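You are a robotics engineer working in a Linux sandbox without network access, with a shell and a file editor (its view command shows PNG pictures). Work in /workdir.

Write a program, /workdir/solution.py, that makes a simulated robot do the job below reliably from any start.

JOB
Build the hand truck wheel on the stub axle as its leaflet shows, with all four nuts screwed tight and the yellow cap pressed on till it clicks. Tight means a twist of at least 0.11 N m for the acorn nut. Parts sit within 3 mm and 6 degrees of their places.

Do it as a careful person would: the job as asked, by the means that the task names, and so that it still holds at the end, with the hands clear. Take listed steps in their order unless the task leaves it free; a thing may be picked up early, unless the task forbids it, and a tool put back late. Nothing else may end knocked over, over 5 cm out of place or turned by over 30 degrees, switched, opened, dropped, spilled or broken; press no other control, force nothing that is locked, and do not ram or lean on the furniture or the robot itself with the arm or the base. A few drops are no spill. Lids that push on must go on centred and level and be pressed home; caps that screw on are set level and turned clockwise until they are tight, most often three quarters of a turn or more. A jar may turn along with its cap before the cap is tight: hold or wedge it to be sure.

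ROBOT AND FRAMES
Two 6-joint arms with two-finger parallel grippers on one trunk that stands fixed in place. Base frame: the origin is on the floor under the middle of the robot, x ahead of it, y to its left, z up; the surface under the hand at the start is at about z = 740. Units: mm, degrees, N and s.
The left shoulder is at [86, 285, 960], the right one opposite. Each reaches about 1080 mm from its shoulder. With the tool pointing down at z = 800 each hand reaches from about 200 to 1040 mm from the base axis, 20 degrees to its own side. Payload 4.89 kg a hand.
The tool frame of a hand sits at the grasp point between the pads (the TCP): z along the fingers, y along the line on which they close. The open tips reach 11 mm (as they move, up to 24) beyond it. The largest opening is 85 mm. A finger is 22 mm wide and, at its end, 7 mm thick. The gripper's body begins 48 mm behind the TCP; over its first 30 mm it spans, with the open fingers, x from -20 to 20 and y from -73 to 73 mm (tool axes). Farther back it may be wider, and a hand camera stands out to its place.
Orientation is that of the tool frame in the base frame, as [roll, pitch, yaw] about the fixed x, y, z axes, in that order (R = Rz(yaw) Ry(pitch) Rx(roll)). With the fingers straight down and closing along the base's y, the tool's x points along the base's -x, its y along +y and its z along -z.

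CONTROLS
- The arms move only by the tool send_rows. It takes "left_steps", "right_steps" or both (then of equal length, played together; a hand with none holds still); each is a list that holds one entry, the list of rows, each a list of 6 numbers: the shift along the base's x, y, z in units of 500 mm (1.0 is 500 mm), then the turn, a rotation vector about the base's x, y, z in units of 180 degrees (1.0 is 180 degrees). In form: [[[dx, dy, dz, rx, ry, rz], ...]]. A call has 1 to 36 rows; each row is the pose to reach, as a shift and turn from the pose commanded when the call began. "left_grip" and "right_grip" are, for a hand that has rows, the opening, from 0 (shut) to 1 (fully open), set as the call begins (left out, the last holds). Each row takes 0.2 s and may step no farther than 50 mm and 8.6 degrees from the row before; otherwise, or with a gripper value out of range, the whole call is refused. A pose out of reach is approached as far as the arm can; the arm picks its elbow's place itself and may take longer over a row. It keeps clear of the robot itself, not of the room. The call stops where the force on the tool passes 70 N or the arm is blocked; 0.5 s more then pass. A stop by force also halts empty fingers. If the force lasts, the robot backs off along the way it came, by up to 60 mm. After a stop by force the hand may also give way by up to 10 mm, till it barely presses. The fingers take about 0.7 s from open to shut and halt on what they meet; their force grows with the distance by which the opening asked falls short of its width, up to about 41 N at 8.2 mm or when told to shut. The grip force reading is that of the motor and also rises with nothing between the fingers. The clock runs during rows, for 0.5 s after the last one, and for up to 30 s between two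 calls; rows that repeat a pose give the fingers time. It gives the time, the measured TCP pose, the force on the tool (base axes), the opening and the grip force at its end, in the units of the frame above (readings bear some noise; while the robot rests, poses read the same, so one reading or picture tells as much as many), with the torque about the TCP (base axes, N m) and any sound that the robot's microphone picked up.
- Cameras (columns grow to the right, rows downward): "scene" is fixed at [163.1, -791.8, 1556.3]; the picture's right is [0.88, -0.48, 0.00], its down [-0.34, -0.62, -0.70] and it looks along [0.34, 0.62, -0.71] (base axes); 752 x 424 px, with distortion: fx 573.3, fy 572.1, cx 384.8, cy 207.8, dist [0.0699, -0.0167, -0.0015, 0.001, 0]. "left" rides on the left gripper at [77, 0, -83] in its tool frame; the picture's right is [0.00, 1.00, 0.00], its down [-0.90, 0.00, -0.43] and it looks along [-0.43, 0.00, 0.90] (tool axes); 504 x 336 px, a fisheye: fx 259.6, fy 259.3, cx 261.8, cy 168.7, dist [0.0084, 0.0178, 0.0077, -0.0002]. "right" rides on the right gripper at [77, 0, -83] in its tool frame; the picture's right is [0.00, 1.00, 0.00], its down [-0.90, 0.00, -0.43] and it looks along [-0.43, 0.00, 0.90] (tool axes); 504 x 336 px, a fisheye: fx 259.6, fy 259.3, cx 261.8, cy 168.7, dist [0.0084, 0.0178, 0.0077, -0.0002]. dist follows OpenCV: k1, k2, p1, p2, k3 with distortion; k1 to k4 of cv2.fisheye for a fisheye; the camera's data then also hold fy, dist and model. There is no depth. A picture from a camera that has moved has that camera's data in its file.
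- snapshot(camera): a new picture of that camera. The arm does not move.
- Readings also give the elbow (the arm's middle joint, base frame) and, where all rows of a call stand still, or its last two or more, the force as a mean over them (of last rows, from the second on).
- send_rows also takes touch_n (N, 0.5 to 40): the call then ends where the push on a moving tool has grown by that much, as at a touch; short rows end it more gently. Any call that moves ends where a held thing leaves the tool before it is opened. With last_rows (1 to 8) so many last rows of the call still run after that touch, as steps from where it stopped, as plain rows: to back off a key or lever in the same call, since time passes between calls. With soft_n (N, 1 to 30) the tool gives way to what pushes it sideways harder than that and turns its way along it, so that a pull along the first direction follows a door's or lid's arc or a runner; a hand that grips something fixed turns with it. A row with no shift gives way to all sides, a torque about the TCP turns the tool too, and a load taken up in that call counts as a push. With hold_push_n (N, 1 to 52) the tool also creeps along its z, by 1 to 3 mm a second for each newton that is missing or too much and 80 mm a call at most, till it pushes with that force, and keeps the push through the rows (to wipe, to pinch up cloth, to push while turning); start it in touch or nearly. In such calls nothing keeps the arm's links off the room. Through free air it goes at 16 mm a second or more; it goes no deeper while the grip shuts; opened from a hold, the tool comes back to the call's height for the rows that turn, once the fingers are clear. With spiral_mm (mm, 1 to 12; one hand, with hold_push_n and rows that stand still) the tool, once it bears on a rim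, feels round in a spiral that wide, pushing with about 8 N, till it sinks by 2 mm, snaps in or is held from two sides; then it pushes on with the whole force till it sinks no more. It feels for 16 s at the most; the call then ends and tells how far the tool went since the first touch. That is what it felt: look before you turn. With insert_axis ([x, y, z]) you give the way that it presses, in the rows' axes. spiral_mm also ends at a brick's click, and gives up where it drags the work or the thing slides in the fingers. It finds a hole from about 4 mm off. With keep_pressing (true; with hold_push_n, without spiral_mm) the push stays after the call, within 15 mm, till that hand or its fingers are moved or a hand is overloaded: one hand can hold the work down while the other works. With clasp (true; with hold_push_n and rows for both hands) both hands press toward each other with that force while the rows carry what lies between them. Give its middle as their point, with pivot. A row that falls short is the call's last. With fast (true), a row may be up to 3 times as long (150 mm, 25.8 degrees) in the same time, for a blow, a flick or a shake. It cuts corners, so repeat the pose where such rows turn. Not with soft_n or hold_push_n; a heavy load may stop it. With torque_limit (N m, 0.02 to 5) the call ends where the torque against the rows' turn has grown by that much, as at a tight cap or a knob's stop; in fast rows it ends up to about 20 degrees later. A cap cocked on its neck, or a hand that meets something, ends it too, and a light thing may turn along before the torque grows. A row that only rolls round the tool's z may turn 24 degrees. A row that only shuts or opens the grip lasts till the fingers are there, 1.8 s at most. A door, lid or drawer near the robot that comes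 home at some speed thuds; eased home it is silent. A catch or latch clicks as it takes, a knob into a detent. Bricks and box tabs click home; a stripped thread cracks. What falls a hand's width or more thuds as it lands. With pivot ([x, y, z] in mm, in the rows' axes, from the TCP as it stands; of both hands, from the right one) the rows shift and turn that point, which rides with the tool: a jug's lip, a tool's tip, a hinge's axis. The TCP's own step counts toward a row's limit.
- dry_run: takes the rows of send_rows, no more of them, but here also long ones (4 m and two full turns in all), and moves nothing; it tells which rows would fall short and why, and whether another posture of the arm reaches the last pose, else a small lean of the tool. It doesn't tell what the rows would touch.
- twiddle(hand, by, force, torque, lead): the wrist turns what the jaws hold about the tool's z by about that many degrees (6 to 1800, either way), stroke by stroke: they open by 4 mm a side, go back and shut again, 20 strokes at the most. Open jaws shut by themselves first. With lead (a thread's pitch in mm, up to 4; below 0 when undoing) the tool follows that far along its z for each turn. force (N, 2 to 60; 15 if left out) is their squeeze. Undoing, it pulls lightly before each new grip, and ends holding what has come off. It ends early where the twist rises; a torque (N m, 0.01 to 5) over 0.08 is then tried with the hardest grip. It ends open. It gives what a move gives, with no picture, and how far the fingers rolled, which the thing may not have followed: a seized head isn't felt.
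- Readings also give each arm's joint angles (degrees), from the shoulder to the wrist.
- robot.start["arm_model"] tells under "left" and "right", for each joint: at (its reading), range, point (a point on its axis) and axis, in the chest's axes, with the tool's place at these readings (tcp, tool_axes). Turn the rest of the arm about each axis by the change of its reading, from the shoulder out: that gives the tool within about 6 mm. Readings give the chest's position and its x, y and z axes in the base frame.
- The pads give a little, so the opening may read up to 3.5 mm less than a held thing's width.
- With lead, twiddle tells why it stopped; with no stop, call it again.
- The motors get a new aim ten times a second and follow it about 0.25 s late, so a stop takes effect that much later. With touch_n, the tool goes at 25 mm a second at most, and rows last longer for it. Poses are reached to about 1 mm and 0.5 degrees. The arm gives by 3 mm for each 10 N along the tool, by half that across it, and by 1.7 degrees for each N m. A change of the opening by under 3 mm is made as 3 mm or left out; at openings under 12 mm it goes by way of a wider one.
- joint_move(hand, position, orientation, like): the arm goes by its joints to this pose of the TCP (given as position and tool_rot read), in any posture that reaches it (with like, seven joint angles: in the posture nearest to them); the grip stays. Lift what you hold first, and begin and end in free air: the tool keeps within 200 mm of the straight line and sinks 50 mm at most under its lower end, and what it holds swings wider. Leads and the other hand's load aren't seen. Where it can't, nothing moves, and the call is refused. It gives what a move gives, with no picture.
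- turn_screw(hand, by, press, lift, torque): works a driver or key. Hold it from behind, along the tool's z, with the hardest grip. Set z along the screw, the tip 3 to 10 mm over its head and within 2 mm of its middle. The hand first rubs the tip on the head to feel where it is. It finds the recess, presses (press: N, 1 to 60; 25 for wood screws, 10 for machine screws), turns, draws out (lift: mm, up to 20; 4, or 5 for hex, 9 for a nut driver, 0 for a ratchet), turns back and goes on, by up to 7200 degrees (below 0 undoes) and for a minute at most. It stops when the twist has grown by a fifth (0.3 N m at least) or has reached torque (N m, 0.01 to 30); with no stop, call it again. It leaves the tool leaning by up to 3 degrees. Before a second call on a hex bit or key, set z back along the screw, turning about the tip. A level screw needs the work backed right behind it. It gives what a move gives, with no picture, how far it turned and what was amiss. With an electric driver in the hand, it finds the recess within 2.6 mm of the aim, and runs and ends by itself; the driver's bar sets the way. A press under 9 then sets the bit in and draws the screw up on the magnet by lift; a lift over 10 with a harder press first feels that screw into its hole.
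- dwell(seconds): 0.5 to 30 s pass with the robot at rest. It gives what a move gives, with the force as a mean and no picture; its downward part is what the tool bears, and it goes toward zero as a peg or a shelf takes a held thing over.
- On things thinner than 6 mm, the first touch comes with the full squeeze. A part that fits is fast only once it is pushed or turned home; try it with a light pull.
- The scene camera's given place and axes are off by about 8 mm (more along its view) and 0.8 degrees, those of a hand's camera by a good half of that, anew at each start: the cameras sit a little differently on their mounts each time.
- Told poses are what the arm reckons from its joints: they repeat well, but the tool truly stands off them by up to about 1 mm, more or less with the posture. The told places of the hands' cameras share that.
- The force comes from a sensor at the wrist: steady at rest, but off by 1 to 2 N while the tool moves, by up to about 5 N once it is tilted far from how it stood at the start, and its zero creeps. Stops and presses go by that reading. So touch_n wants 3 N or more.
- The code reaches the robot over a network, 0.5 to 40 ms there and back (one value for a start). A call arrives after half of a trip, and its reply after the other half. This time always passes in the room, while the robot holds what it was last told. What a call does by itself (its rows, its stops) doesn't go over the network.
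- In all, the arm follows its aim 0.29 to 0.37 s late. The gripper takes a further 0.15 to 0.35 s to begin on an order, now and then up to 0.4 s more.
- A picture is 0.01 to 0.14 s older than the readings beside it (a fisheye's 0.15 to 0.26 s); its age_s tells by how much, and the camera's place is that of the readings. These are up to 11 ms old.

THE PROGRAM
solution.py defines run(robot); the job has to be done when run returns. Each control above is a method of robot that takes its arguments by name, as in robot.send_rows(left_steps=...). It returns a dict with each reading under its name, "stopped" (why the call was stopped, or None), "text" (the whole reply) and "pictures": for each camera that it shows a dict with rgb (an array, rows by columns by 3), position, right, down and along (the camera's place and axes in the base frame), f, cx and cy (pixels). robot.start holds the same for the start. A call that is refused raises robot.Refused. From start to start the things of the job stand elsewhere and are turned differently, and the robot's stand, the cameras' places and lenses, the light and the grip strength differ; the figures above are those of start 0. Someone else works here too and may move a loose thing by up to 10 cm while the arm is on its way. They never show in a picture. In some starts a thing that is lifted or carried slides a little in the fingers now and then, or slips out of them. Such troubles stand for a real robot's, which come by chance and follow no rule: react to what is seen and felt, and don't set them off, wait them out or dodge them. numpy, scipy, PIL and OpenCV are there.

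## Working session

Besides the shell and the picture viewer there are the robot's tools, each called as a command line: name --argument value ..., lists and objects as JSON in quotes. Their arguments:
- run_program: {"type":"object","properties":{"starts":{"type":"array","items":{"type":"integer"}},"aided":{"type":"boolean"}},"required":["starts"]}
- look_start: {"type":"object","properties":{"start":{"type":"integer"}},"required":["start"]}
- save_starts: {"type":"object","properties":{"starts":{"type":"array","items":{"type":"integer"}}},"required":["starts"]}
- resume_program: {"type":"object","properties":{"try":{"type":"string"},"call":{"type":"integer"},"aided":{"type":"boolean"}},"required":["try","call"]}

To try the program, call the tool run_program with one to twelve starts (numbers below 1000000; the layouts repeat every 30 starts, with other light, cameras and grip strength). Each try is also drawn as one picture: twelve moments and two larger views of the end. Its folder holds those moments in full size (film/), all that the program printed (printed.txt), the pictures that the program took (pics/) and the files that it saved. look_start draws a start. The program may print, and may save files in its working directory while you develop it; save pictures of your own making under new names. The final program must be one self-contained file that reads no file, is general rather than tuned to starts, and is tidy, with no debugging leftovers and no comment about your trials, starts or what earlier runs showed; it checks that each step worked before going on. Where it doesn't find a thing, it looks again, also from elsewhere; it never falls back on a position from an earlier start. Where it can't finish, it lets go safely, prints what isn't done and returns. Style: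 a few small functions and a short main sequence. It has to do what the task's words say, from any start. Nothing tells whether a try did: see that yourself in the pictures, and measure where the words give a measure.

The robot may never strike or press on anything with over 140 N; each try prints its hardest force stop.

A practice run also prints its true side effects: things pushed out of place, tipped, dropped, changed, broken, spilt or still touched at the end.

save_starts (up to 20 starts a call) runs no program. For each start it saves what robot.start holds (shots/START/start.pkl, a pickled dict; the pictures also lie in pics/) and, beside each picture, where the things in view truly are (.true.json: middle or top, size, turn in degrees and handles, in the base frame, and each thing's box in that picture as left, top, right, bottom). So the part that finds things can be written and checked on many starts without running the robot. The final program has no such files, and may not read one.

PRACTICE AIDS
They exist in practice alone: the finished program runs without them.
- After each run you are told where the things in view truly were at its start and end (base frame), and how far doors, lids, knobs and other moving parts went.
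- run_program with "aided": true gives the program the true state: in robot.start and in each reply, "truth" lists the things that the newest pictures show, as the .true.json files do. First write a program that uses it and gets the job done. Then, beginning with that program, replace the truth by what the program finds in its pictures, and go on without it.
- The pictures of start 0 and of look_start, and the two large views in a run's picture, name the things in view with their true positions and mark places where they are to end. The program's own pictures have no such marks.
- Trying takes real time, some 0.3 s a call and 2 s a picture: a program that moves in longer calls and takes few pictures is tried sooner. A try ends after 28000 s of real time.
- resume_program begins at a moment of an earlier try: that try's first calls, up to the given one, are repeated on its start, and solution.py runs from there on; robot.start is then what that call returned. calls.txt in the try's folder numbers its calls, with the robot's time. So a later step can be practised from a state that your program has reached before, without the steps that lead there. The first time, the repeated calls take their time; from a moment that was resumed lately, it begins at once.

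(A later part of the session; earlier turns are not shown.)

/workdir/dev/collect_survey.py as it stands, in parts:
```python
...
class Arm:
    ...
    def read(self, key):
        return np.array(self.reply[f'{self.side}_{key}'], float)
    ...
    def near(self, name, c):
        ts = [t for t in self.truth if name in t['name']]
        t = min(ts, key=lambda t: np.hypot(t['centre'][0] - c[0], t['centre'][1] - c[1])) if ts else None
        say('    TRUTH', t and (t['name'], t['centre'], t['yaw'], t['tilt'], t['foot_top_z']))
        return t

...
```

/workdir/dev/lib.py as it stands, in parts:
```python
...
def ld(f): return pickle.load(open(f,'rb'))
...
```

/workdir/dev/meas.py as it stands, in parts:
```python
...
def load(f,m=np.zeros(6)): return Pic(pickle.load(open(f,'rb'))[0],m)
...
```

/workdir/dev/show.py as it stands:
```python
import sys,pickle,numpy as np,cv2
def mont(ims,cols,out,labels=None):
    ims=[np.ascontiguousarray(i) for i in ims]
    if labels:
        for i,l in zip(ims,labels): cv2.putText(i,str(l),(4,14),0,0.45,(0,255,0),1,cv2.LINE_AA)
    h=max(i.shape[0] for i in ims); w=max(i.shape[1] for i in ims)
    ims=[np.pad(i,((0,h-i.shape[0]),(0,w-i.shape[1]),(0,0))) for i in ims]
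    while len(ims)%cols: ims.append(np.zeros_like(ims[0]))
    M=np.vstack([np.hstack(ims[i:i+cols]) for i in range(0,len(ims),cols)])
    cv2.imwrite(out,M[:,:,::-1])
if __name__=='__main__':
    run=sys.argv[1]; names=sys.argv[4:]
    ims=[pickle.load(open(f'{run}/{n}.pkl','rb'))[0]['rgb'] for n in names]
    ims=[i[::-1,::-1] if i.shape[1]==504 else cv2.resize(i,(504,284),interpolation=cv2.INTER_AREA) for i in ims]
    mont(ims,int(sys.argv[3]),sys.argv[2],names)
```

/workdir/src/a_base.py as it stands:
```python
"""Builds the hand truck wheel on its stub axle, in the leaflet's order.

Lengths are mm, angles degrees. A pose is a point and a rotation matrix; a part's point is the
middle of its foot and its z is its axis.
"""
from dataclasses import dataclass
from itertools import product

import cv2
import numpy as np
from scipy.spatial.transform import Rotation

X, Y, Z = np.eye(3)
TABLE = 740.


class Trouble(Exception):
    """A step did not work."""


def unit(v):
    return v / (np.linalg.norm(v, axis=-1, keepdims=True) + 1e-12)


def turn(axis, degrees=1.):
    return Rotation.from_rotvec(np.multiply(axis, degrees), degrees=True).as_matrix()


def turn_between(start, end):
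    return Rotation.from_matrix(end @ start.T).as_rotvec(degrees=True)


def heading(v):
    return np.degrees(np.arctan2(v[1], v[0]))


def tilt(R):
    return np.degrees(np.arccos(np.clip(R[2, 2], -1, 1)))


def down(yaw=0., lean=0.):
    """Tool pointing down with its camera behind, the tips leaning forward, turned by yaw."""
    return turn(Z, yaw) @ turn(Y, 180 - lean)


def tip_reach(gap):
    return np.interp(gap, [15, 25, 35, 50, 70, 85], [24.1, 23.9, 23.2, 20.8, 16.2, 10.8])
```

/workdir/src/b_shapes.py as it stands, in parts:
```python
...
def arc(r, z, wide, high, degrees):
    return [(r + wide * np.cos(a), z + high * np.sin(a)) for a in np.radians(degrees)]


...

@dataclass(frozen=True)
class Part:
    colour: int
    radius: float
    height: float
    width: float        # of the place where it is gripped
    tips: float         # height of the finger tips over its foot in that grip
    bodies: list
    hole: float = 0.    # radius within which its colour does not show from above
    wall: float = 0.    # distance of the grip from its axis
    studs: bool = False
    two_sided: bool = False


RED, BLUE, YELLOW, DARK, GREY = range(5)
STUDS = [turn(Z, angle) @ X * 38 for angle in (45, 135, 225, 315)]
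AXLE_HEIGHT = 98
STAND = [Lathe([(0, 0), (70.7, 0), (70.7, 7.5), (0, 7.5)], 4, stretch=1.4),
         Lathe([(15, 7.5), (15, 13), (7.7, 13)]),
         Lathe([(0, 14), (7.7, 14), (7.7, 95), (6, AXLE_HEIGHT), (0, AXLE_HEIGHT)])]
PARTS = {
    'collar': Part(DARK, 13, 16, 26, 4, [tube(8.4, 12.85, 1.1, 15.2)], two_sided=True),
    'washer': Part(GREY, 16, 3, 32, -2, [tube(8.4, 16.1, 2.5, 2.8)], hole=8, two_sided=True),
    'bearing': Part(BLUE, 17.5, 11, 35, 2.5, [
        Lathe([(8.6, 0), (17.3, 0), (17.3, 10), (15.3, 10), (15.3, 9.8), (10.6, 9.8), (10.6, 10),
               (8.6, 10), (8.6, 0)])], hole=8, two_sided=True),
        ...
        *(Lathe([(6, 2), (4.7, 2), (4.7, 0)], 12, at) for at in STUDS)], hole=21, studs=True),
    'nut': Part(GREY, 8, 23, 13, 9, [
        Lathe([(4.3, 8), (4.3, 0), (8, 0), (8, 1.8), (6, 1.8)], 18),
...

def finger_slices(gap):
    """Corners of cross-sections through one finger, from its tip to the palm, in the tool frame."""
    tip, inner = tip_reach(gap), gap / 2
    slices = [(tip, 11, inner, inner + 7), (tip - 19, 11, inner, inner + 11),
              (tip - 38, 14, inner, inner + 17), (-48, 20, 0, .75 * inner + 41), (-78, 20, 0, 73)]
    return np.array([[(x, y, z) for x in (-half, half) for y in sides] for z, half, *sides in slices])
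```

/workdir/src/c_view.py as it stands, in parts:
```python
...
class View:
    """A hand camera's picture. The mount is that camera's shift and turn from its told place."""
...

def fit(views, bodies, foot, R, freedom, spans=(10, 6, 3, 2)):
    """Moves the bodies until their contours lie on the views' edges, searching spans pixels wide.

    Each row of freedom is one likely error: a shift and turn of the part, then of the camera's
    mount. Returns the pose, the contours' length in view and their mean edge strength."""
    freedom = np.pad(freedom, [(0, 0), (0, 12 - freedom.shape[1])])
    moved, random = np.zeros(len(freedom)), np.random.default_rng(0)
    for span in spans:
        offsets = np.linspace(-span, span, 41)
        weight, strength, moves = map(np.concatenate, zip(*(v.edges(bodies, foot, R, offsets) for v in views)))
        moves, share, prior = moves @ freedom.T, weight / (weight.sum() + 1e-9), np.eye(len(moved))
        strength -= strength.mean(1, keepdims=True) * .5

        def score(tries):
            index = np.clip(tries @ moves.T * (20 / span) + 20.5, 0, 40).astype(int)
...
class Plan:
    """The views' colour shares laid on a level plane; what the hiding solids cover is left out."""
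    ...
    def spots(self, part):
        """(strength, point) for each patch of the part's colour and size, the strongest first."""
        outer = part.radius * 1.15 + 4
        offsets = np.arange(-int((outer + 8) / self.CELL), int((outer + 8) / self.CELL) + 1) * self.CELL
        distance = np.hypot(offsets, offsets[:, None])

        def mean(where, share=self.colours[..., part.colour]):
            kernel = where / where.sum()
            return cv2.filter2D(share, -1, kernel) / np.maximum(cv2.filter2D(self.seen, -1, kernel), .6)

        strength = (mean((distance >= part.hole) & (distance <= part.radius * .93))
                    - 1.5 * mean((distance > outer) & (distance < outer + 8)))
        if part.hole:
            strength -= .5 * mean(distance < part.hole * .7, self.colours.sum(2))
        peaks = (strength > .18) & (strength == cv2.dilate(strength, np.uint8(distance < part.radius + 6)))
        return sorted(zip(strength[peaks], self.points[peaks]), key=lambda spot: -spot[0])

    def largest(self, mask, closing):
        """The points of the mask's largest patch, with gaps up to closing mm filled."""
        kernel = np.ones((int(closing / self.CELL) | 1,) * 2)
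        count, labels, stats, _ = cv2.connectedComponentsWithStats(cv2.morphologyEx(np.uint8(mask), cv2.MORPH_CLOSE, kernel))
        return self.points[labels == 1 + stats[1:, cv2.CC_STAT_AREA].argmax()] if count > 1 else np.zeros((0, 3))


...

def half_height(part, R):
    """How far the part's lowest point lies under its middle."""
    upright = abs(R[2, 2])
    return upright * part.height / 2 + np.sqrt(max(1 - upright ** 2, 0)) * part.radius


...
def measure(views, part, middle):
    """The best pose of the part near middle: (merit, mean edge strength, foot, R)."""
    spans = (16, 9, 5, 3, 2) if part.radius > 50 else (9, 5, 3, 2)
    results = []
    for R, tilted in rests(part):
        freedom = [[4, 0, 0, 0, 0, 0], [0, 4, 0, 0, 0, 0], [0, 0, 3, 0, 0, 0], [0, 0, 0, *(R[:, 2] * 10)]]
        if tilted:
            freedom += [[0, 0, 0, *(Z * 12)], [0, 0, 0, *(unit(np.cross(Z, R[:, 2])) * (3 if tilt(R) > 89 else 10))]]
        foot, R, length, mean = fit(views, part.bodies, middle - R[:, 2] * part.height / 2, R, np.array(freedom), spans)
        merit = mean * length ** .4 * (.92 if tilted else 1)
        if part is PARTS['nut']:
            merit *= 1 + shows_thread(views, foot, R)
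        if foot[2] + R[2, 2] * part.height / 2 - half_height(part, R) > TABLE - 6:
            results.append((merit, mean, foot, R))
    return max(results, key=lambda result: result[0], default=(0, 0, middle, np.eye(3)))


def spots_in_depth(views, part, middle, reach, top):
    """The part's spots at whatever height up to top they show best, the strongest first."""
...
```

```bash
cd /workdir; cat dev/slips.py; python3 dev/slips.py 2>&1 | cut -c1-220 | head -70; grep -h "touch\|stopp\|left the" runs/0*/log.txt | sed 's/.*gf [0-9.]* //' | sed 's/[0-9.-]\+/N/g' | sort | uniq -c | sort -rn | head; head -c 600 runs/013_start1/calls.txt; cat runs/013_start1/printed.txt | head
```

```text
import re,glob,numpy as np
for f in sorted(glob.glob('runs/013_start*/log.txt'),key=lambda s:int(re.findall(r'start(\d+)',s)[0])):
    L=open(f).read().split('\n'); out=[]
    for i,l in enumerate(L):
        if ' shut ' in l:
            n=l.split()[0]; g0=float(re.findall(r'gap ([\d.]+)',l)[0])
            blk=L[i+1:i+5]
            rel=[re.findall(r'\[(.*)\] (\S+) (\S+) gap (\S+)',b) for b in blk if 'REL' in b]
            gs=[float(re.findall(r'gap ([\d.]+)',b)[0]) for b in blk if 'gap' in b]
            try:
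                a,b=[np.array(r[0][0].split(),float) for r in rel]
                d=b-a; s=f'd={d.round(0)} tilt {rel[0][0][2]},{rel[1][0][2]}'
                odd=np.abs(d).max()>1.2 or int(rel[1][0][2])>1 or int(rel[0][0][2])>1
            except Exception as e: s=str([b for b in blk if 'REL' in b]); odd=True; a=''
            if odd or max(abs(g-g0) for g in gs)>0.5: out.append(f'   {n} gaps {g0} {gs} a={a} {s}')
    print(f, sum(' shut ' in l for l in L)); print('\n'.join(out))
runs/013_start1/log.txt 10
   washer1 gaps 32.0 [32.0, 31.2, 31.2, 29.6] a=[-0.1  -0.57 18.7 ] d=[ 0.  1. -1.] tilt 0,0
   bearing2 gaps 34.5 [30.4, 0.0, 0.0, 0.0] a=[-0.84  0.9  46.2 ] d=[-124.  -46.  109.] tilt 0,0
   hub3 gaps 40.8 [38.7, 0.0, 0.0, 0.0] a=[-0.5   0.76 58.6 ] d=[ 203. -227.   75.] tilt 0,0
   bearing5 gaps 34.1 [31.2, 0.0, 0.0, 0.0] a=[-0.48 -0.46 45.1 ] d=[-126.  -44.  110.] tilt 0,0
runs/013_start3/log.txt 10
   sleeve4 gaps 22.4 [22.4, 0.0, 0.0, 0.0] a=[ 0.51  0.36 25.8 ] d=[ -73. -192.  123.] tilt 0,90
runs/013_start4/log.txt 10
   collar0 gaps 25.7 [25.7, 25.7, 25.7, 24.8] a=[-1.13  0.34 20.6 ] d=[-0. -1.  0.] tilt 0,0
   bearing2 gaps 34.3 [34.3, 34.3, 34.3, 0.0] a=[-0.84 -0.17 20.8 ] d=[-0.  1. -0.] tilt 0,0
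   sleeve4 gaps 22.8 [22.8, 22.8, 22.8, 21.6] a=[ 0.8  -0.34 25.8 ] d=[0. 1. 0.] tilt 0,0
   tire6 gaps 46.4 [46.4, 46.4, 46.4, 45.2] a=[ 0.19 75.26 29.64] d=[ 0. -0. -0.] tilt 1,0
runs/013_start5/log.txt 10

runs/013_start6/log.txt 10
   washer1 gaps 32.0 [32.0, 32.0, 32.0, 32.0] a=[ 0.13  0.43 19.3 ] d=[ 1. -0. -0.] tilt 0,0
runs/013_start7/log.txt 9

runs/013_start9/log.txt 7
   washer1 gaps 32.0 [32.0, 31.2, 31.2, 31.2] a=[-0.43 -0.13 19.  ] d=[-1. -0.  0.] tilt 1,1
   washer8 gaps 32.0 [32.0, 32.0, 32.0, 31.2] a=[-0.37 -0.06 18.5 ] d=[-1. -1.  1.] tilt 1,1
runs/013_start10/log.txt 9
   washer1 gaps 31.7 [31.7, 31.7, 31.7, 31.7] a=[ 0.53 -0.2  18.9 ] d=[ 1.  1. -0.] tilt 2,2
runs/013_start11/log.txt 10
   hub3 gaps 40.8 [40.8, 29.9, 29.9, 0.0] a=[-0.27  0.15 32.8 ] d=[232. -58.  84.] tilt 0,156
   sleeve4 gaps 22.4 [22.4, 0.0, 0.0, 0.0] a=[ 1.04 -0.44 25.2 ] d=[-62. -72. 125.] tilt 0,90
   bearing5 gaps 34.3 [34.3, 33.7, 33.7, 33.7] a=[-0.17  0.4  20.7 ] d=[-0. -0. -1.] tilt 0,0
   cap13 gaps 29.6 [29.6, 29.6, 29.6, 0.0] a=[-0.45 -0.15 15.6 ] d=[ 0. -0.  0.] tilt 0,0
runs/013_start12/log.txt 10
   washer1 gaps 31.7 [31.7, 31.7, 31.7, 31.7] a=[-0.07 -0.3  18.7 ] d=[1. 1. 0.] tilt 0,0
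   sleeve4 gaps 0.0 [0.0, 0.0, 0.0, 0.0] a=[ 0.1   0.23 72.7 ] d=[ 247. -146.   74.] tilt 0,0
runs/013_start13/log.txt 10
   washer1 gaps 32.0 [32.0, 32.0, 32.0, 32.0] a=[ 0.56 -0.7  18.3 ] d=[-1.  1.  1.] tilt 1,0
   bearing2 gaps 0.0 [0.0, 0.0, 0.0, 0.0] a=[19.23  1.27 75.67] d=[ 244. -198.   81.] tilt 0,0
runs/013_start24/log.txt 9

      3 stopped in row N (right hand): touch l 
      2 stopped in row N (right hand): the held thing left the tool; the commanded pose is now the measured one {'heard': 'thud'}
      1 stopped in row N (right hand): the torque grew by the amount asked; the commanded pose is now the measured one
      1 stopped in row N (right hand): the torque grew by the amount asked; the commanded pose is now the measured on 
      1 stopped in row N (right hand): the held thing left the tool; the commanded pose is now the measured one 
      1 stopped in row N (left hand): touch li 
1 1.3 s send_rows
2 1.4 s snapshot
3 2.8 s send_rows
4 2.8 s snapshot
5 4.0 s send_rows
6 4.0 s snapshot
7 5.5 s send_rows
8 5.5 s snapshot
9 8.7 s send_rows
10 8.8 s snapshot
11 10.8 s send_rows
12 10.8 s snapshot
13 12.9 s send_rows
14 12.9 s snapshot
15 14.4 s send_rows
16 17.2 s send_rows
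17 19.7 s send_rows
18 19.7 s snapshot
19 21.1 s send_rows
20 21.1 s snapshot
21 24.4 s send_rows
22 24.4 s snapshot
23 26.7 s send_rows
24 26.7 s snapshot
25 28.9 s send_rows
26 29.0 s snapshot
27 30.2 s send_rows
28 30.3 s snapshot
29 32.9 s send_rows
30 32.9 s snapshot
31 35.2 s send_rows
32 35.2 s sna
```

```bash
cd /workdir; cat > /tmp/a.py <<'E'
exec(open('/workdir/dev/lib.py').read())
L=ld('out/layouts.pkl')
A=np.array([v[0] for v in L.values()]); print('axle',A.min(0),A.max(0))
D=np.array([np.array(t['centre'][:2])-a for a,T in L.values() for t in T if 'leaflet' not in t['name']]); print(D.min(0),D.max(0))
P=np.array([np.array(t['centre'][:2]) for a,T in L.values() for t in T if 'leaflet' not in t['name']]); print(P.min(0),P.max(0))
print({t['foot_top_z'][0] for a,T in L.values() for t in T})
for k,(a,T) in L.items():
    w=[t for t in T if 'washer' in t['name']]
    print(k,len(T),a,[(np.array(t['centre'][:2])-a).astype(int).tolist()+[t['yaw']] for t in w])
p,r=ld('runs/013_start1/washer1_a.pkl'); p2,_=ld('runs/013_start1/washer1_b.pkl'); p3,_=ld('runs/013_start24/'+sorted(f for f in os.listdir('runs/013_start24') if f.startswith('washer'))[0]); p4,_=ld('runs/013_start24/'+sorted(f for f in os.listdir('runs/013_start24') if f.startswith('washer'))[1])
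mont([x['rgb'][::-1,::-1] for x in (p,p2,p3,p4)],2,'out/a.png')
E
python3 /tmp/a.py
```

```text
axle [ 565 -200] [715   0]
[-284. -523.] [330. 522.]
[ 281. -649.] [1042.  481.]
{754.0, 739.0, 740.0}
0 15 [ 565 -100] [[165, -178, -90.0], [165, -242, -90.0]]
1 14 [615 -50] [[160, -175, -89.0], [165, -242, -90.0]]
2 14 [ 715 -200] [[165, -178, -90.0], [161, -251, -89.0]]
3 15 [ 565 -150] [[165, -178, -90.0], [165, -242, -90.0]]
4 15 [ 615 -200] [[165, -178, -90.0], [165, -242, -90.0]]
5 15 [ 565 -100] [[165, -178, -90.0], [163, -234, -93.0]]
6 14 [ 615 -150] [[165, -178, -90.0], [160, -239, -94.0]]
7 15 [ 615 -150] [[165, -178, -90.0], [165, -242, -90.0]]
8 14 [565   0] [[165, -178, -90.0], [160, -249, -86.0]]
9 14 [ 715 -100] [[163, -173, -88.0], [165, -242, -90.0]]
10 14 [ 665 -100] [[161, -179, -94.0], [165, -242, -90.0]]
11 14 [ 615 -150] [[165, -178, -90.0], [165, -242, -90.0]]
12 15 [ 565 -200] [[162, -176, -94.0], [163, -247, -84.0]]
13 15 [ 565 -150] [[165, -178, -90.0], [165, -242, -90.0]]
14 15 [565   0] [[163, -172, -93.0], [165, -242, -90.0]]
15 14 [ 565 -150] [[165, -178, -90.0], [165, -242, -90.0]]
16 15 [ 565 -150] [[161, -172, -94.0], [165, -242, -90.0]]
17 14 [ 715 -100] [[165, -178, -90.0], [164, -235, -89.0]]
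18 14 [ 665 -150] [[165, -178, -90.0], [165, -242, -90.0]]
19 15 [ 565 -150] [[165, -178, -90.0], [156, -248, -90.0]]
20 14 [665 -50] [[165, -178, -90.0], [165, -242, -90.0]]
21 14 [665   0] [[165, -178, -90.0], [162, -243, -91.0]]
22 14 [665   0] [[165, -178, -90.0], [165, -242, -90.0]]
23 15 [565 -50] [[165, -178, -90.0], [165, -242, -90.0]]
24 15 [ 565 -200] [[165, -178, -90.0], [156, -246, -87.0]]
25 14 [615   0] [[165, -178, -90.0], [162, -237, -89.0]]
26 14 [ 665 -150] [[165, -178, -90.0], [163, -247, -85.0]]
27 15 [565 -50] [[165, -178, -90.0], [165, -242, -90.0]]
28 14 [ 565 -100] [[162, -177, -89.0], [165, -242, -90.0]]
29 14 [ 615 -150] [[165, -178, -90.0], [161, -247, -95.0]]
```

View /workdir/out/a.png

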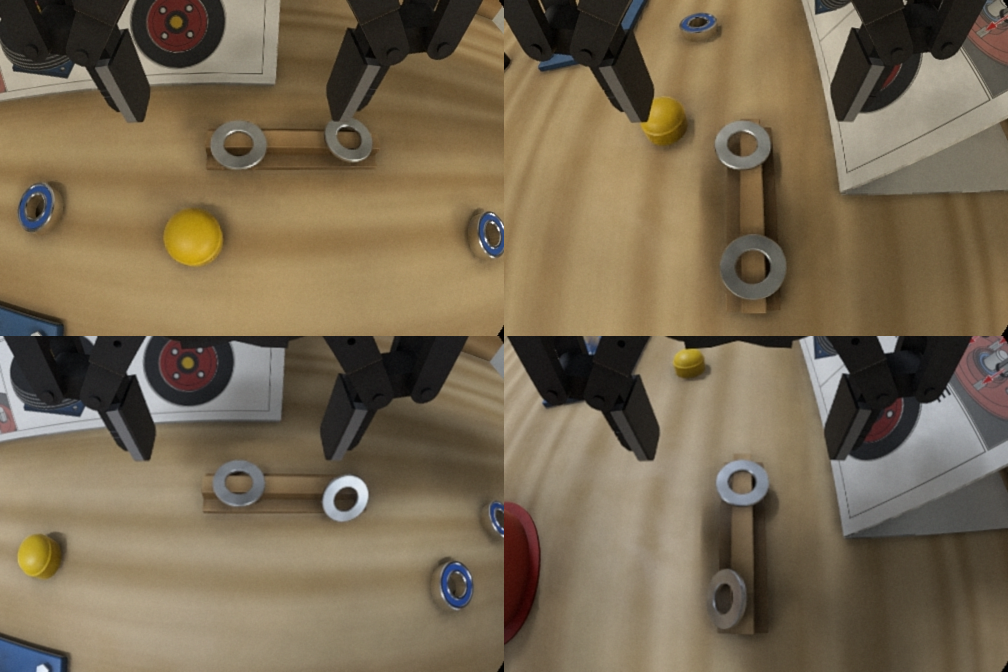

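```bash
cd /workdir; grep -h -B3 -A3 "left the tool" runs/013*/log.txt | cut -c1-250; grep -h -A4 "hub3 shut" runs/013_start11/log.txt | cut -c1-200;  grep -h -A4 "bearing2 shut\|tire6 shut" runs/013_start4/log.txt | cut -c1-200; grep -h -A4 "cap13 shut" runs/013_start11/log.txt | cut -c1-200; grep -h "gap 0.0" runs/013_start1[23]/log.txt | head -4 | cut -c1-200
```

```text
bearing2 back  t104 p[ 859.9 -432.3  777.5] F[ 0.2 -0.1 -1.2] T[0.02 0.02 0.01] gap 34.0 gf 41.9  
hub3 shut      t118 p[ 506.7 -300.1  799.3] F[-2.5  0.   6.5] T[0.3  0.34 0.07] gap 40.8 gf 41.4  
   REL h0 [-0.27  0.15 32.8 ] 122.0 0 gap 40.8
hub3 over      t122 p[ 598.4 -142.5  900. ] F[0.2 0.3 0.1] T[0.   0.02 0.  ] gap 29.9 gf 1.7 stopped in row 5 (right hand): the held thing left the tool; the commanded pose is now the measured one 
   REL h1 [231.81 -58.08 116.9 ] 77.0 156 gap 29.9
hub3 back      t124 p[ 507.  -300.5  810.8] F[0.3 0.7 0.2] T[-0.08  0.06  0.01] gap 0.0 gf 30.4  
sleeve4 shut   t141 p[ 826.3 -484.1  777.5] F[-0.1  0.4 -0.3] T[-0.03 -0.01  0.01] gap 22.4 gf 41.6  
   REL h0 [ 1.04 -0.44 25.2 ] -32.0 0 gap 22.4
sleeve4 over   t145 p[ 615.1 -167.4  900.2] F[ 0.1  0.2 -0.3] T[0.   0.03 0.  ] gap 0.0 gf 25.3 stopped in row 10 (right hand): the held thing left the tool; the commanded pose is now the measured one {'heard': 'thud'}
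   REL h1 [-60.9  -72.87 150.06] -61.0 90 gap 0.0
sleeve4 back   t149 p[ 825.8 -483.7  789.9] F[-0.4  0.5  0.4] T[-0.05 -0.06  0.01] gap 0.0 gf 25.6  
bearing5 shut  t165 p[ 762.1 -184.1  766.2] F[-0.2  0.4  0.4] T[-0.04 -0.01  0.  ] gap 34.3 gf 41.9  
--
   REL h0 [-0.45 -0.15 15.6 ] 140.0 0 gap 29.6
cap13 over     t268 p[ 598.  -142.9  899.9] F[0.1 0.2 0. ] T[-0.02  0.02  0.  ] gap 29.6 gf 41.7  
   REL h1 [-0.   -0.16 15.9 ] 140.0 0 gap 29.6
cap13 back     t272 p[ 885.4 -488.3  785.8] F[-0.2  0.4  1.8] T[-0.05  0.03  0.01] gap 0.0 gf 30.4 stopped in row 3 (right hand): the held thing left the tool; the commanded pose is now the measured one {'heard': 'thud'}
hub3 shut      t118 p[ 506.7 -300.1  799.3] F[-2.5  0.   6.5] T[0.3  0.34 0.07] gap 40.8 gf 41.4  
   REL h0 [-0.27  0.15 32.8 ] 122.0 0 gap 40.8
hub3 over      t122 p[ 598.4 -142.5  900. ] F[0.2 0.3 0.1] T[0.   0.02 0.  ] gap 29.9 gf 1.7 stopped in row 5 (right hand): the held thing left the tool; the commanded pose is now the measured one 
   REL h1 [231.81 -58.08 116.9 ] 77.0 156 gap 29.9
hub3 back      t124 p[ 507.  -300.5  810.8] F[0.3 0.7 0.2] T[-0.08  0.06  0.01] gap 0.0 gf 30.4  
bearing2 shut  t96 p[ 729.3 -294.   766.2] F[-0.5  1.3  1.2] T[-0.17 -0.11  0.  ] gap 34.3 gf 26.3  
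   REL h0 [-0.84 -0.17 20.8 ] 157.0 0 gap 34.3
bearing2 over  t100 p[ 604.9 -197.5  900.4] F[-0.5  1.2 -0.1] T[-0.15 -0.09  0.02] gap 34.3 gf 27.0  
   REL h1 [-1.1   0.43 20.4 ] 157.0 0 gap 34.3
bearing2 back  t102 p[ 729.9 -292.9  778.4] F[-0.4  0.6  0.7] T[-0.08 -0.07  0.01] gap 0.0 gf 21.9  
--
tire6 shut     t185 p[454.6 -96.  795.2] F[-0.6  3.8  2.7] T[-0.23 -0.13  0.02] gap 46.4 gf 27.0  
   REL h0 [ 0.19 75.26 29.64] 174.0 1 gap 46.4
tire6 over     t190 p[ 607.  -273.2  899.9] F[-1.3  0.4 -4.5] T[-0.39 -0.21  0.  ] gap 46.4 gf 26.5  
   REL h1 [ 0.34 75.1  29.16] 174.0 0 gap 46.4
tire6 back     t193 p[454.5 -95.8 806.2] F[-0.4  0.8 -4. ] T[-0.4  -0.04  0.01] gap 45.2 gf 23.1  
cap13 shut     t264 p[ 883.7 -487.9  766.7] F[-0.1  0.3  0.2] T[-0.04  0.    0.  ] gap 29.6 gf 41.5  
   REL h0 [-0.45 -0.15 15.6 ] 140.0 0 gap 29.6
cap13 over     t268 p[ 598.  -142.9  899.9] F[0.1 0.2 0. ] T[-0.02  0.02  0.  ] gap 29.6 gf 41.7  
   REL h1 [-0.   -0.16 15.9 ] 140.0 0 gap 29.6
cap13 back     t272 p[ 885.4 -488.3  785.8] F[-0.2  0.4  1.8] T[-0.05  0.03  0.01] gap 0.0 gf 30.4 stopped in row 3 (right hand): the held thing left the tool; the commanded pose is now the measured o
sleeve4 shut   t141 p[ 312.9 -347.   799.5] F[0.  0.  0.5] T[0.   0.02 0.03] gap 0.0 gf 20.9  
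   REL h0 [ 0.1   0.23 72.7 ] 2.0 0 gap 0.0
sleeve4 over   t146 p[ 561.1 -202.3  899.6] F[-0.1 -0.4  0.4] T[0.03 0.   0.01] gap 0.0 gf 20.8  
   REL h1 [ 247.59 -146.08  147.09] 2.0 0 gap 0.0
```

```bash
cd /workdir; sed -n '/^def run/,$p' runs/010_start0/solution.py; tail -32 runs/010_start0/log.txt | cut -c1-200; sed -n '/^def run/,$p' runs/011_start0/solution.py; tail -22 runs/011_start0/log.txt | cut -c1-200
```

```text
def run(robot):
    A = Arm(robot,'right'); A.R=down(0)
    S=A.p[:2]
    for per,sink,o in [(23,1,{}),(70,0,dict(fast=True)),(70,1,dict(fast=True))]:
        try: say(per,sink,robot.dry_run(right_steps=[[[0,0,-sink/500,0,0,-per/180]]])['text'])
        except Exception as e: say(e)
    A.line(A.p-UP*0.5)
    roll(A,120,torque_limit=0.12); A.log('first')
    for k in range(9):
        A.line(grip=21); A.log('open')
        for per,sink,o in [(36,1.04,dict(fast=True)),(36,0,dict(fast=True)),(25,1.04,dict(fast=True))]:
            try: roll(A,-300,sink,per,**o); break
            except robot.Refused as e: say('refused',per,sink,e)
        A.log('back'); say(A.read('joint angles')[-1])
        A.line(grip=0); A.log('shut')
        ok=roll(A,300,torque_limit=0.08); A.log('fwd'); say(A.read('joint angles')[-1])
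        if k in (0,3) or not ok: A.snap(f's{k}'); A.near('nut',S); A.near('hub',S)
        if not ok: break
    say(A.reply['text'])
    for k in range(8):
        roll(A,3); A.log('more'); say(A.read('joint angles')[-1])
        if k%2: A.snap(); A.near('nut',S); A.near('hub',S)
    A.line(grip=21); A.log('open'); A.snap(); A.near('nut',S); A.near('hub',S)
right_elbow: [224.0, -343.3, 1343.9]
right joints allow a turn about the tool's z of: [80.0, -260.0]
chest position: [-0.1, -0.3, 960.0]
chest axes: [[1.0, -0.0001, 0.0001], [0.0001, 1.0, 0.0002], [-0.0001, -0.0002, 1.0]]
stopped in row 13 (right hand): the torque grew by the amount asked; the commanded pose is now the measured one
more           t271 p[538.4 -71.4 843.7] F[-1.5 -2.   0.6] T[-0.1   0.08 -0.09] gap 13.2 gf 40.5  
95.4
more           t272 p[539.3 -71.4 843.9] F[-0.2  0.8  0.1] T[-0.01 -0.1   0.03] gap 13.2 gf 40.6  
98.0
    TRUTH ('acorn nut', [539.0, -72.0, 821.0], -106.0, 0, [809.0, 833.0])
    TRUTH ('wheel hub', [565.0, -100.0, 799.0], 88.0, 0, [772.0, 826.0])
more           t272 p[539.7 -71.  843.9] F[0.7 1.5 0.2] T[ 0.01 -0.15  0.08] gap 12.7 gf 40.8  
101.1
more           t273 p[539.9 -70.8 844.1] F[1.4 1.7 0.1] T[-0.08 -0.17  0.11] gap 12.7 gf 40.7  
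104.0
    TRUTH ('acorn nut', [540.0, -71.0, 821.0], -111.0, 1, [810.0, 833.0])
    TRUTH ('wheel hub', [564.0, -101.0, 799.0], 84.0, 1, [772.0, 827.0])
more           t274 p[540.3 -70.4 844.1] F[4.5 2.4 0.1] T[-0.03 -0.25  0.2 ] gap 12.7 gf 41.3  
107.0
more           t275 p[540.8 -70.5 844.2] F[5.6 4.8 0.1] T[ 0.   -0.28  0.31] gap 13.2 gf 40.5  
109.7
    TRUTH ('acorn nut', [541.0, -71.0, 821.0], -116.0, 1, [810.0, 833.0])
    TRUTH ('wheel hub', [564.0, -101.0, 799.0], 82.0, 1, [771.0, 827.0])
more           t276 p[540.8 -70.4 844.2] F[ 5.6  5.4 -0.1] T[ 0.06 -0.25  0.32] gap 13.2 gf 41.1  
112.6
more           t276 p[541.2 -70.2 844.2] F[6.7 6.4 0.3] T[ 0.01 -0.24  0.36] gap 13.2 gf 40.9  
115.7
    TRUTH ('acorn nut', [541.0, -70.0, 821.0], -121.0, 1, [810.0, 833.0])
    TRUTH ('wheel hub', [564.0, -101.0, 799.0], 81.0, 1, [771.0, 827.0])
open           t278 p[541.2 -70.2 844.2] F[-0.5  0.9  0.1] T[-0.15 -0.08  0.02] gap 21.1 gf 0.1  
    TRUTH ('acorn nut', [542.0, -70.0, 821.0], -121.0, 0, [810.0, 833.0])
    TRUTH ('wheel hub', [565.0, -100.0, 799.0], 81.0, 0, [773.0, 825.0])
def run(robot):
    A = Arm(robot,'right')
    c=[729.7,-341.6]; z=TABLE+11+reach(32)
    A.travel([*c,z+30],down(90),grip=48); A.line([*c,z]); A.line(grip=0); A.log('shut')
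    below=z-754
    A.travel([*AX,843+below],down(-9)); A.line([*AX,820+below],step=3,touch_n=5); A.log('down'); say('foot',A.read('position')[2]-below)
    A.line(grip=40); A.line([*AX,900]); A.snap('washer_done'); A.near('washer',AX)
    c=[595.3,-383.5]; z=TABLE+3+reach(30); below=z-TABLE
    A.travel([*c,z+30],down(0),grip=46); A.line([*c,z]); A.line(grip=0); A.log('shut')
    A.travel([*AX,843+below],down(-9)); A.snap('cap_over'); A.line([*AX,818+below],step=3,touch_n=4); A.log('down'); say('foot',A.read('position')[2]-below)
    for k in range(12):
        A.line(A.p-UP*1.5,step=2); A.log('press'); say('foot',A.read('position')[2]-below)
        if A.read('contact_force')[2]>35: break
    A.snap('cap_in'); A.near('cap',AX)
    A.line(A.p+UP*(A.read('position')[2]-A.p[2]+2)); A.log('pull')
    A.line(grip=40); A.line([*AX,900]); A.snap('cap_done'); A.near('cap',AX)
foot 823.85
press          t314 p[564.3 -99.8 849.4] F[-4.9 -1.4 12.9] T[-0.12  0.02  0.01] gap 30.0 gf 40.6  {'heard': 'snap'}
foot 822.85
press          t314 p[564.3 -99.7 849.4] F[-3.8 -0.8 14.3] T[-0.17  0.02  0.02] gap 30.0 gf 40.4  
foot 822.85
press          t315 p[564.3 -99.7 849.4] F[-5.  -1.5 18.9] T[-0.17  0.06  0.02] gap 30.0 gf 41.0  
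foot 822.85
press          t316 p[564.3 -99.7 849.4] F[-5.3 -1.7 21.4] T[-0.18  0.11  0.02] gap 30.0 gf 40.9  
foot 822.85
press          t317 p[564.3 -99.7 849.4] F[-6.7 -2.4 25.8] T[-0.18  0.1   0.04] gap 30.0 gf 41.1  
foot 822.85
press          t317 p[564.3 -99.7 849.4] F[-7.2 -2.5 28.2] T[-0.21  0.13  0.04] gap 30.0 gf 41.1  
foot 822.85
press          t318 p[564.3 -99.7 849. ] F[-8.3 -3.3 32.1] T[-0.21  0.1   0.  ] gap 30.0 gf 40.5  
foot 822.45
press          t319 p[564.7 -99.8 847.9] F[-8.3 -2.9 31.9] T[-0.28  0.14 -0.03] gap 30.0 gf 41.0  
foot 821.35
press          t320 p[565.1 -99.8 846.6] F[-8.1 -3.1 31.7] T[-0.24  0.12 -0.03] gap 30.0 gf 41.0  
foot 820.0500000000001
    TRUTH ('axle cap', [565.0, -100.0, 834.0], 174.0, 0, [823.0, 845.0])
pull           t320 p[565.2 -99.9 846.6] F[ 0.4  1.1 -4.9] T[-0.18 -0.13  0.  ] gap 30.0 gf 40.5  
    TRUTH ('axle cap', [565.0, -100.0, 834.0], 173.0, 0, [823.0, 845.0])
```

```bash
cd /workdir; python3 - <<'E'
import re
s=open('src/c_view.py').read()
s=s.replace("""            strength -= .5 * mean(distance < part.hole * .7, self.colours.sum(2))
""","""            strength -= .5 * mean(distance < part.hole * .7, self.colours.sum(2) if part.studs else share)
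""").replace("""        def mean(where, share=self.colours[..., part.colour]):
            kernel = where / where.sum()
            return cv2.filter2D(share, -1, kernel) / np.maximum(cv2.filter2D(self.seen, -1, kernel), .6)
""","""        share = self.colours[..., part.colour]

        def mean(where, values=share):
            kernel = where / where.sum()
            return cv2.filter2D(values, -1, kernel) / np.maximum(cv2.filter2D(self.seen, -1, kernel), .6)
""").replace("""        distance = np.hypot(offsets, offsets[:, None])

        share""","""        distance = np.hypot(offsets, offsets[:, None])
        share""")
s=s.replace("""def fit(views, bodies, foot, R, freedom, spans=(10, 6, 3, 2)):
""","""def errors(shift, spin=(0, 0, 0), axes=np.eye(3)):
    \"\"\"Rows of freedom for fit: likely shifts along and turns about the axes.\"\"\"
    return np.kron(np.eye(2), axes.T) * np.array([*shift, *spin])[:, None]


def fit(views, bodies, foot, R, freedom, spans=(10, 6, 3, 2)):
""")
s=s.replace("""        freedom = [[4, 0, 0, 0, 0, 0], [0, 4, 0, 0, 0, 0], [0, 0, 3, 0, 0, 0], [0, 0, 0, *(R[:, 2] * 10)]]
""","""        freedom = [*errors((4, 4, 3)), [0, 0, 0, *(R[:, 2] * 10)]]
""")
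s=s.replace("""    freedom = np.pad(freedom, [(0, 0), (0, 12 - freedom.shape[1])])
""","""    freedom = np.array([[*row, *[0] * (12 - len(row))] for row in freedom if np.any(row)])
""").replace("R, np.array(freedom), spans)","R, freedom, spans)")
s=s.replace("""        if foot[2] + R[2, 2] * part.height / 2 - half_height(part, R) > TABLE - 6:
""","""        if lowest(part, foot, R) > TABLE - 6:
""").replace('''def half_height(part, R):
    """How far the part's lowest point lies under its middle."""
    upright = abs(R[2, 2])
    return upright * part.height / 2 + np.sqrt(max(1 - upright ** 2, 0)) * part.radius
''','''def lowest(part, foot, R):
    """The height of the part's lowest point."""
    return foot[2] + min(R[2, 2], 0) * part.height - np.hypot(*R[:2, 2]) * part.radius
''')
s=s.replace("""    spans = (16, 9, 5, 3, 2) if part.radius > 50 else (9, 5, 3, 2)""","""    spans = (16, 9, 5, 3, 2) if part.large else (9, 5, 3, 2)""")
s+='''

def recognise(views, kind, near):
    """What lies near that point and looks most like this kind or its twin: (kind, foot, R) or None."""
    results = []
    for twin in twins(kind):
        for _, middle in spots_in_depth(views, PARTS[twin], near, 28, max(near[2], TABLE + 16))[:1]:
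            results.append((*measure(views, PARTS[twin], middle), twin))
    _, sharpness, foot, R, kind = max(results, key=lambda result: result[0], default=[0] * 5)
    if sharpness < 1.1:
        return None
    if tilt(R) < 7:
        R = turn(Z, heading(R[:, 0]))
    elif abs(tilt(R) - 90) < 10:
        R = turn(unit(np.cross(Z, R[:, 2])), 90 - tilt(R)) @ R
    sink = lowest(PARTS[kind], foot, R) - TABLE
    if abs(sink) < 4:
        spin = errors((2, 2, 0), (0, 0, 3))
        foot, R, *_ = fit(views, PARTS[kind].bodies, foot - sink * Z, R, spin, (5, 3, 2))
    return kind, foot, R
'''
open('src/c_view.py','w').write(s)
s=open('src/b_shapes.py').read()
s=s.replace("""    two_sided: bool = False

""","""    two_sided: bool = False

    @property
    def large(self):
        return self.radius > 50

""")
s=s.replace("Part(GREY, 16, 3, 32, -2,","Part(GREY, 16, 3, 32, -1.2,").replace("Part(BLUE, 17.5, 11, 35, 2.5,","Part(BLUE, 17.5, 11, 35, 3.5,").replace("Part(GREY, 8, 23, 13, 9,","Part(GREY, 7.5, 23, 13, 6,")
s=s.replace('''def finger_slices(gap):''','''def twins(kind):
    """The kinds that look like this one from afar, itself included."""
    return [other for other, part in PARTS.items()
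            if (part.colour, part.large) == (PARTS[kind].colour, PARTS[kind].large)]


def finger_slices(gap):''')
open('src/b_shapes.py','w').write(s)
E
cat > src/d_table.py <<'E'


# ---------------------------------------------------------------- what stands on the table

def apart(a, b):
    return np.hypot(*np.subtract(a[:2], b[:2]))


@dataclass(eq=False)
class Thing:
    kind: str
    at: np.ndarray
    strength: float = 1.    # how clearly it showed

    def overlaps(self, other):
        part, distance = PARTS[self.kind], apart(self.at, other.at)
        return abs(distance - part.wall) < part.radius - part.wall + PARTS[other.kind].radius * .6


def posts_of(kind, at, top):
    """A part as upright posts (x, y, radius, top)."""
    part, (x, y, _) = PARTS[kind], at
    if part.wall:
        return [(x + dx, y + dy, 27, top) for dx, dy in arc(0, 0, part.wall, part.wall, range(0, 360, 15))]
    return [(x, y, max(part.radius, 12) + 1, top)]


def corners_of(post):
    x, y, radius, top = post
    return np.array([(x + dx, y + dy, z) for dx, dy in arc(0, 0, radius, radius, range(0, 360, 30))
                     for z in np.linspace(TABLE, top, 3)])


class Table:
    """The axle's foot, the wheel built so far, the loose things and the other obstacles."""
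    REACH = np.array([370., 540.])

    def __init__(self, axle):
        self.axle, self.wheel_yaw = axle, 0.
        self.things, self.mounted, self.leaflet, self.rests = [], [], [], []

    def stud(self, index, yaw=None):
        return self.axle + turn(Z, self.wheel_yaw if yaw is None else yaw) @ STUDS[index]

    def find_leaflet(self, view):
        plan = Plan([view], self.axle + 300 * X, (170, 380))
        paper = plan.largest(plan.colours[..., GREY] > .6, 10)
        if len(paper) < 3000:
            raise Trouble('the leaflet is not in sight')
        ends = [paper[(paper[:, 0] + side * .4 * paper[:, 1]).argmin()] for side in (1, -1)]
        back = np.cross(unit(ends[1] - ends[0]), Z)
        self.leaflet = [(*(foot + back * depth)[:2], 14, TABLE + min(2 * depth + 10, 270))
                        for foot in np.linspace(*ends, 22) for depth in range(12, 190, 22)]

    def fixed_posts(self):
        x, y, _ = self.axle
        posts = [(x, y, 8, TABLE + AXLE_HEIGHT), *self.leaflet]
        posts += [(x + dx, y + dy, 13, TABLE + 8) for dx in range(-40, 41, 20) for dy in range(-60, 61, 20)]
        for step in self.mounted:
            top = TABLE + step.seat + PARTS[step.kind].height
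            if step.kind == 'hub':
                posts += [(x, y, 63, top - 18), (x, y, 24, top - 7), *((*self.stud(i)[:2], 7, top) for i in range(4))]
            elif step.kind != 'rim':
                posts += posts_of(step.kind, self.site(step), top)
        return posts

    def loose_posts(self, sizes=(False, True)):
        return [post for t in self.things if PARTS[t.kind].large in sizes
                for post in posts_of(t.kind, t.at, TABLE + (54 if PARTS[t.kind].large else 24))]

    def posts(self):
        return np.array(self.fixed_posts() + self.loose_posts() + self.rests)

    def floor(self):
        """The height that clears any loose thing, wherever it may have been put."""
        return TABLE + (68 if self.loose_posts([True]) else 40)

    def site(self, step):
        return (self.axle if step.stud is None else self.stud(step.stud)) + step.seat * Z

    def forget(self, at, reach):
        self.things = [thing for thing in self.things if apart(thing.at, at) > reach]

    def note(self, views, middle, reach, large):
        """Replaces the large or the small things round middle by those that the views show."""
        middle = np.array([*middle[:2], TABLE + 11])
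        hiding = self.fixed_posts() + ([] if large else self.loose_posts([True]))
        plan = Plan(views, middle, reach + (130 if large else 30), [corners_of(post) for post in hiding])

        def covered(point):
            cell = np.round((point - plan.points[0, 0])[:2] / plan.CELL).astype(int)
            return (np.all(abs(point - middle)[:2] < reach) and (large or plan.seen[tuple(cell)])
                    and np.all(abs(point - self.axle)[:2] < self.REACH))

        self.things = [t for t in self.things if PARTS[t.kind].large != large or not covered(t.at)]
        found = [Thing(kind, point, strength) for kind, part in PARTS.items() if part.large == large
                 for strength, point in plan.spots(part) if covered(point)]
        for thing in sorted(found, key=lambda t: -t.strength):
            if not any(other.overlaps(thing) for other in self.things if PARTS[other.kind].large >= large):
                self.things.append(thing)

    def free_spots(self, part, near):
        """Points of the table with room round the part and off the wheel's place, the nearest first."""
        grid = [self.axle + (dx, dy, 0) for dx in range(-210, 261, 25) for dy in range(-450, 451, 25)]
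        posts = self.posts()
        return sorted((spot for spot in grid if apart(spot, self.axle) > WHEEL_ROOM + 10 + part.radius
                       and (np.hypot(*(posts[:, :2] - spot[:2]).T) - posts[:, 2]).min() > part.radius + 30),
                      key=lambda spot: apart(spot, near))
E
cat > src/e_arm.py <<'E'


# ---------------------------------------------------------------- the arms

@dataclass
class Hold:
    """A part's pose in the tool frame."""
    kind: str
    foot: np.ndarray
    R: np.ndarray

    def tool_pose(self, foot, R):
        tool = R @ self.R.T
        return foot - tool @ self.foot, tool


def gaps(spheres, posts):
    """How far each sphere (x, y, z, radius) is beside and how far over each post."""
    beside = np.hypot(spheres[:, :1] - posts[:, 0], spheres[:, 1:2] - posts[:, 1]) - posts[:, 2]
    return beside - spheres[:, 3:], spheres[:, 2:3] - spheres[:, 3:] - posts[:, 3]


class Arm:
    """One arm; at and tool are the pose that it was last told to take."""
    ROLL = 165

    def __init__(self, robot, side):
        self.robot, self.side, self.sign = robot, side, 1 if side == 'right' else -1
        self.base = np.array([60., -420. * self.sign, 960.])
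        self.rest = np.array([450., -520. * self.sign, 1100.])
        self.reply, self.mount, self.hold = robot.start, np.zeros(6), None
        self.at, self.tool = self.measured()

    def read(self, name):
        return np.array(self.reply[f'{self.side}_{name}'], float)

    def measured(self):
        return self.read('position'), Rotation.from_euler('xyz', self.read('tool_rot'), degrees=True).as_matrix()

    def wrist(self, at, z):
        """The three wrist joints' places, the last one first, for a tool that points along z."""
        last = at - 242 * z
        slant = np.degrees(np.arcsin(min(1, 134 / apart(last, self.base))))
        side = turn(Z, heading(last - self.base) - self.sign * slant) @ Y
        middle = last - 100 * unit(np.cross(z, side))
        return last, middle, middle - self.sign * 134 * side

    def roll(self, at, tool):
        """The last joint's angle."""
        last, middle, _ = self.wrist(at, tool[:, 2])
        return -heading((middle - last) @ tool)

    def reaches(self, at, tool):
        """Whether the arm can take this pose and rise from it."""
        stretch = self.wrist(at, tool[:, 2])[2] - self.base
        return (np.linalg.norm(stretch) > 180 and abs(self.roll(at, tool)) < self.ROLL
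                and max(np.linalg.norm(stretch), np.linalg.norm(stretch + 80 * Z)) < 800)

    def spheres(self, at, tool, gap):
        """The fingers, the palm, the camera, the wrist and what is held as rows of (x, y, z, radius)."""
        slices = finger_slices(gap)
        corners = np.vstack([*slices, *(slices[1:] + slices[:-1]) / 2])
        points = [corners * scale for scale in product((1, 0), (1, -1), (1,))]
        if self.hold:
            part = PARTS[self.hold.kind]
            shell = [(x, y, z) for r in (part.radius, part.radius / 2) for z in (0, part.height)
                     for x, y in arc(0, 0, r, r, range(0, 360, 20))]
            points.append(shell @ self.hold.R.T + self.hold.foot)
        local = np.vstack([np.pad(np.vstack(points), [(0, 0), (0, 1)]),
                           (80, 0, -100, 32), *((0, 0, z, 42) for z in (-105, -145, -185))])
        return np.vstack([np.column_stack([local[:, :3] @ tool.T + at, local[:, 3]]),
                          *((*joint, 65) for joint in self.wrist(at, tool[:, 2]))])

    def play(self, poses, step=45., twist=8.3, grip=None, **options):
        """Goes through the poses in rows of at most step and twist; False if it was stopped."""
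        rows, (at, tool) = [], (self.at, self.tool)
        for next_at, next_tool in poses:
            spin = turn_between(tool, next_tool)
            count = int(max(np.linalg.norm(next_at - at) / step, np.linalg.norm(spin) / twist) - .001) + 1
            rows += [(at + (next_at - at) * t, turn(spin, t) @ tool) for t in np.arange(1, count + 1) / count]
            at, tool = next_at, next_tool
        if grip is not None:
            options[f'{self.side}_grip'] = grip / 85
        for first in range(0, len(rows), 36):
            batch = rows[first:first + 36]
            steps = [[*((at - self.at) / 500), *(turn_between(self.tool, tool) / 180)] for at, tool in batch]
            self.reply = self.robot.send_rows(**{f'{self.side}_steps': [steps]}, **options)
            short = self.reply['stopped'] or 'out of reach' in self.reply['text']
            if 'touch_n' in options and 'changed by' in (self.reply['stopped'] or ''):
                self.at = np.array([*self.at[:2], self.read('position')[2]])
            else:
                self.at, self.tool = self.measured() if short or 'hold_push_n' in options else batch[-1]
            self.check_hold()
            if short:
                return False
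        return True

    def check_hold(self):
        if self.hold and ('left the tool' in (self.reply['stopped'] or '')
                          or self.read('finger_gap') < PARTS[self.hold.kind].width * .7):
            lost, self.hold = Thing(self.hold.kind, self.at + self.tool @ self.hold.foot), None
            raise Dropped(f'the {lost.kind} slipped out of the fingers', lost)

    def move(self, poses, **options):
        """Plays poses in free air."""
        if not self.play(poses, **options):
            raise Trouble(f'the {self.side} arm did not get through')
        at, tool = self.measured()
        self.at, self.tool = (self.at + at) / 2, turn(turn_between(self.tool, tool), .5) @ self.tool

    def way(self, at, tool, count):
        """Poses along the straight line to a pose, on which the last joint keeps within its range."""
        poses = []
        rolls = np.linspace(self.roll(self.at, self.tool), self.roll(at, tool), count)
        for point, z, roll in zip(np.linspace(self.at, at, count),
                                  unit(np.linspace(self.tool[:, 2], tool[:, 2], count)), rolls):
            last, middle, _ = self.wrist(point, z)
            x = turn(z, roll) @ unit(middle - last)
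            poses.append((point, np.column_stack([x, np.cross(z, x), z])))
        return poses

    def travel(self, at, tool, posts=np.zeros((0, 4)), floor=TABLE, grip=None):
        """Goes to a pose, keeping over the floor and the posts on the way."""
        pace = dict(step=35, twist=8.3) if self.hold else dict(step=50, twist=20, fast=True)
        rough = [R for _, R in self.way(at, tool, 9)]
        angle = 8 * max(np.linalg.norm(turn_between(a, b)) for a, b in zip(rough, rough[1:]))
        way = self.way(at, tool, int(max(np.linalg.norm(at - self.at) / pace['step'], angle / pace['twist']) * 1.05) + 2)
        heights = []
        for point, R in way:
            spheres = self.spheres(point, R, max(self.read('finger_gap'), grip or 0))
            beside, over = gaps(spheres, posts)
            heights.append(point[2] + max((15 - over[beside < 25]).max(initial=0),
                                          floor - (spheres[:, 2] - spheres[:, 3]).min()))
        poses = [(np.array([*point[:2], max(heights[max(i - 1, 0):i + 2])]), R) for i, (point, R) in enumerate(way)]
        if heights[0] > self.at[2] + 5 and grip is not None:
            self.move(poses[:1], **pace)
        self.move([poses[0], *poses, poses[-1], (at, tool)], grip=grip, **pace)

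    def spin(self, degrees, twist=23.5, **options):
        """Rolls the hand; clockwise, seen from behind it, counts as more."""
        angles = np.linspace(0, degrees, int(abs(degrees) / twist) + 2)[1:]
        return self.play([(self.at, self.tool @ turn(Z, angle)) for angle in angles], twist=24, **options)

    def grip(self, opening):
        self.play([(self.at, self.tool)], grip=opening)
        return self.read('finger_gap')

    def lower(self, depth, touch, careful=()):
        """Goes down until a touch, gently near the careful depths and the end; returns how far it got."""
        start, levels = self.at, [0.]
        while levels[-1] < depth:
            gently = any(abs(levels[-1] + 3 - level) < 6 for level in (*careful, depth))
            levels.append(min(levels[-1] + (2 if gently else 5), depth))
        self.play([(start - level * Z, self.tool) for level in levels[1:] or levels], touch_n=touch)
        return start[2] - self.read('position')[2]

    def look(self):
        picture = self.robot.snapshot(camera=self.side)['pictures'][self.side]
        return View(picture, self.mount, *self.measured(), self.read('finger_gap'))
E
python3 - <<'E'
s=open('/workdir/src/a_base.py').read()
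s=s.replace('''    """A step did not work."""
''','''    """A step did not work."""


class Dropped(Trouble):
    """A part left the fingers; the second argument tells which and where."""
''')
open('/workdir/src/a_base.py','w').write(s)
s=open('/workdir/src/b_shapes.py').read()
s=s.replace("AXLE_HEIGHT = 98\n","AXLE_HEIGHT = 98\nWHEEL_ROOM = 180        # how far from the axle a loose part has to be for the hand to get at it later\n")
s=s.replace('''def twins(kind):''','''@dataclass(frozen=True)
class Step:
    kind: str
    seat: float         # height of the part's foot over the table in the end
    ledge: float = 0.   # height that the finger tips cannot get below
    stud: int = None


STEPS = [Step('collar', 14, 29), Step('washer', 30), Step('bearing', 33), Step('hub', 33),
         Step('sleeve', 44, 79), Step('bearing', 68, 79), Step('tire', 29, 68), Step('rim', 67),
         *(Step('nut', 69.5, stud=stud) for stud in (0, 2, 1, 3)), Step('washer', 79, 79), Step('cap', 83)]


def twins(kind):''')
open('/workdir/src/b_shapes.py','w').write(s)
E
python3 - <<'E'
import pickle,glob
p,r=pickle.load(open('/workdir/runs/013_start1/washer1_a.pkl','rb')); print(r.keys())
E
grep -h "force on the tool" runs/00[3-9]*/printed.txt runs/0*/log.txt | sed 's/.*stopped/stopped/' | sort | uniq | head -5
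```

```text
dict_keys(['stopped', 'text', 'taken', 'truth'])
stopped in row 10 (right hand)': "the force on the tool changed by as much as was asked; the commanded pose now lies on the row's line, as far along as the tool got"}
stopped in row 15 (right hand)': "the force on the tool changed by as much as was asked; the commanded pose now lies on the row's line, as far along as the tool got"}
stopped in row 4 (right hand)': "the force on the tool changed by as much as was asked; the commanded pose now lies on the row's line, as far along as the tool got"}
stopped in row 5 (right hand): the force on the tool changed by as much as was asked; the commanded pose now lies on the row's line, as far along as the tool got [539.8, -240.0, 763.9] [-0.5, 0.5, 0.4] 25.2 0.1 55.5
stopped in row 5 (right hand): the force on the tool changed by as much as was asked; the commanded pose now lies on the row's line, as far along as the tool got [539.9, -239.6, 763.8] [-0.5, 0.5, 0.6] 0.0 29.8 65.6
```

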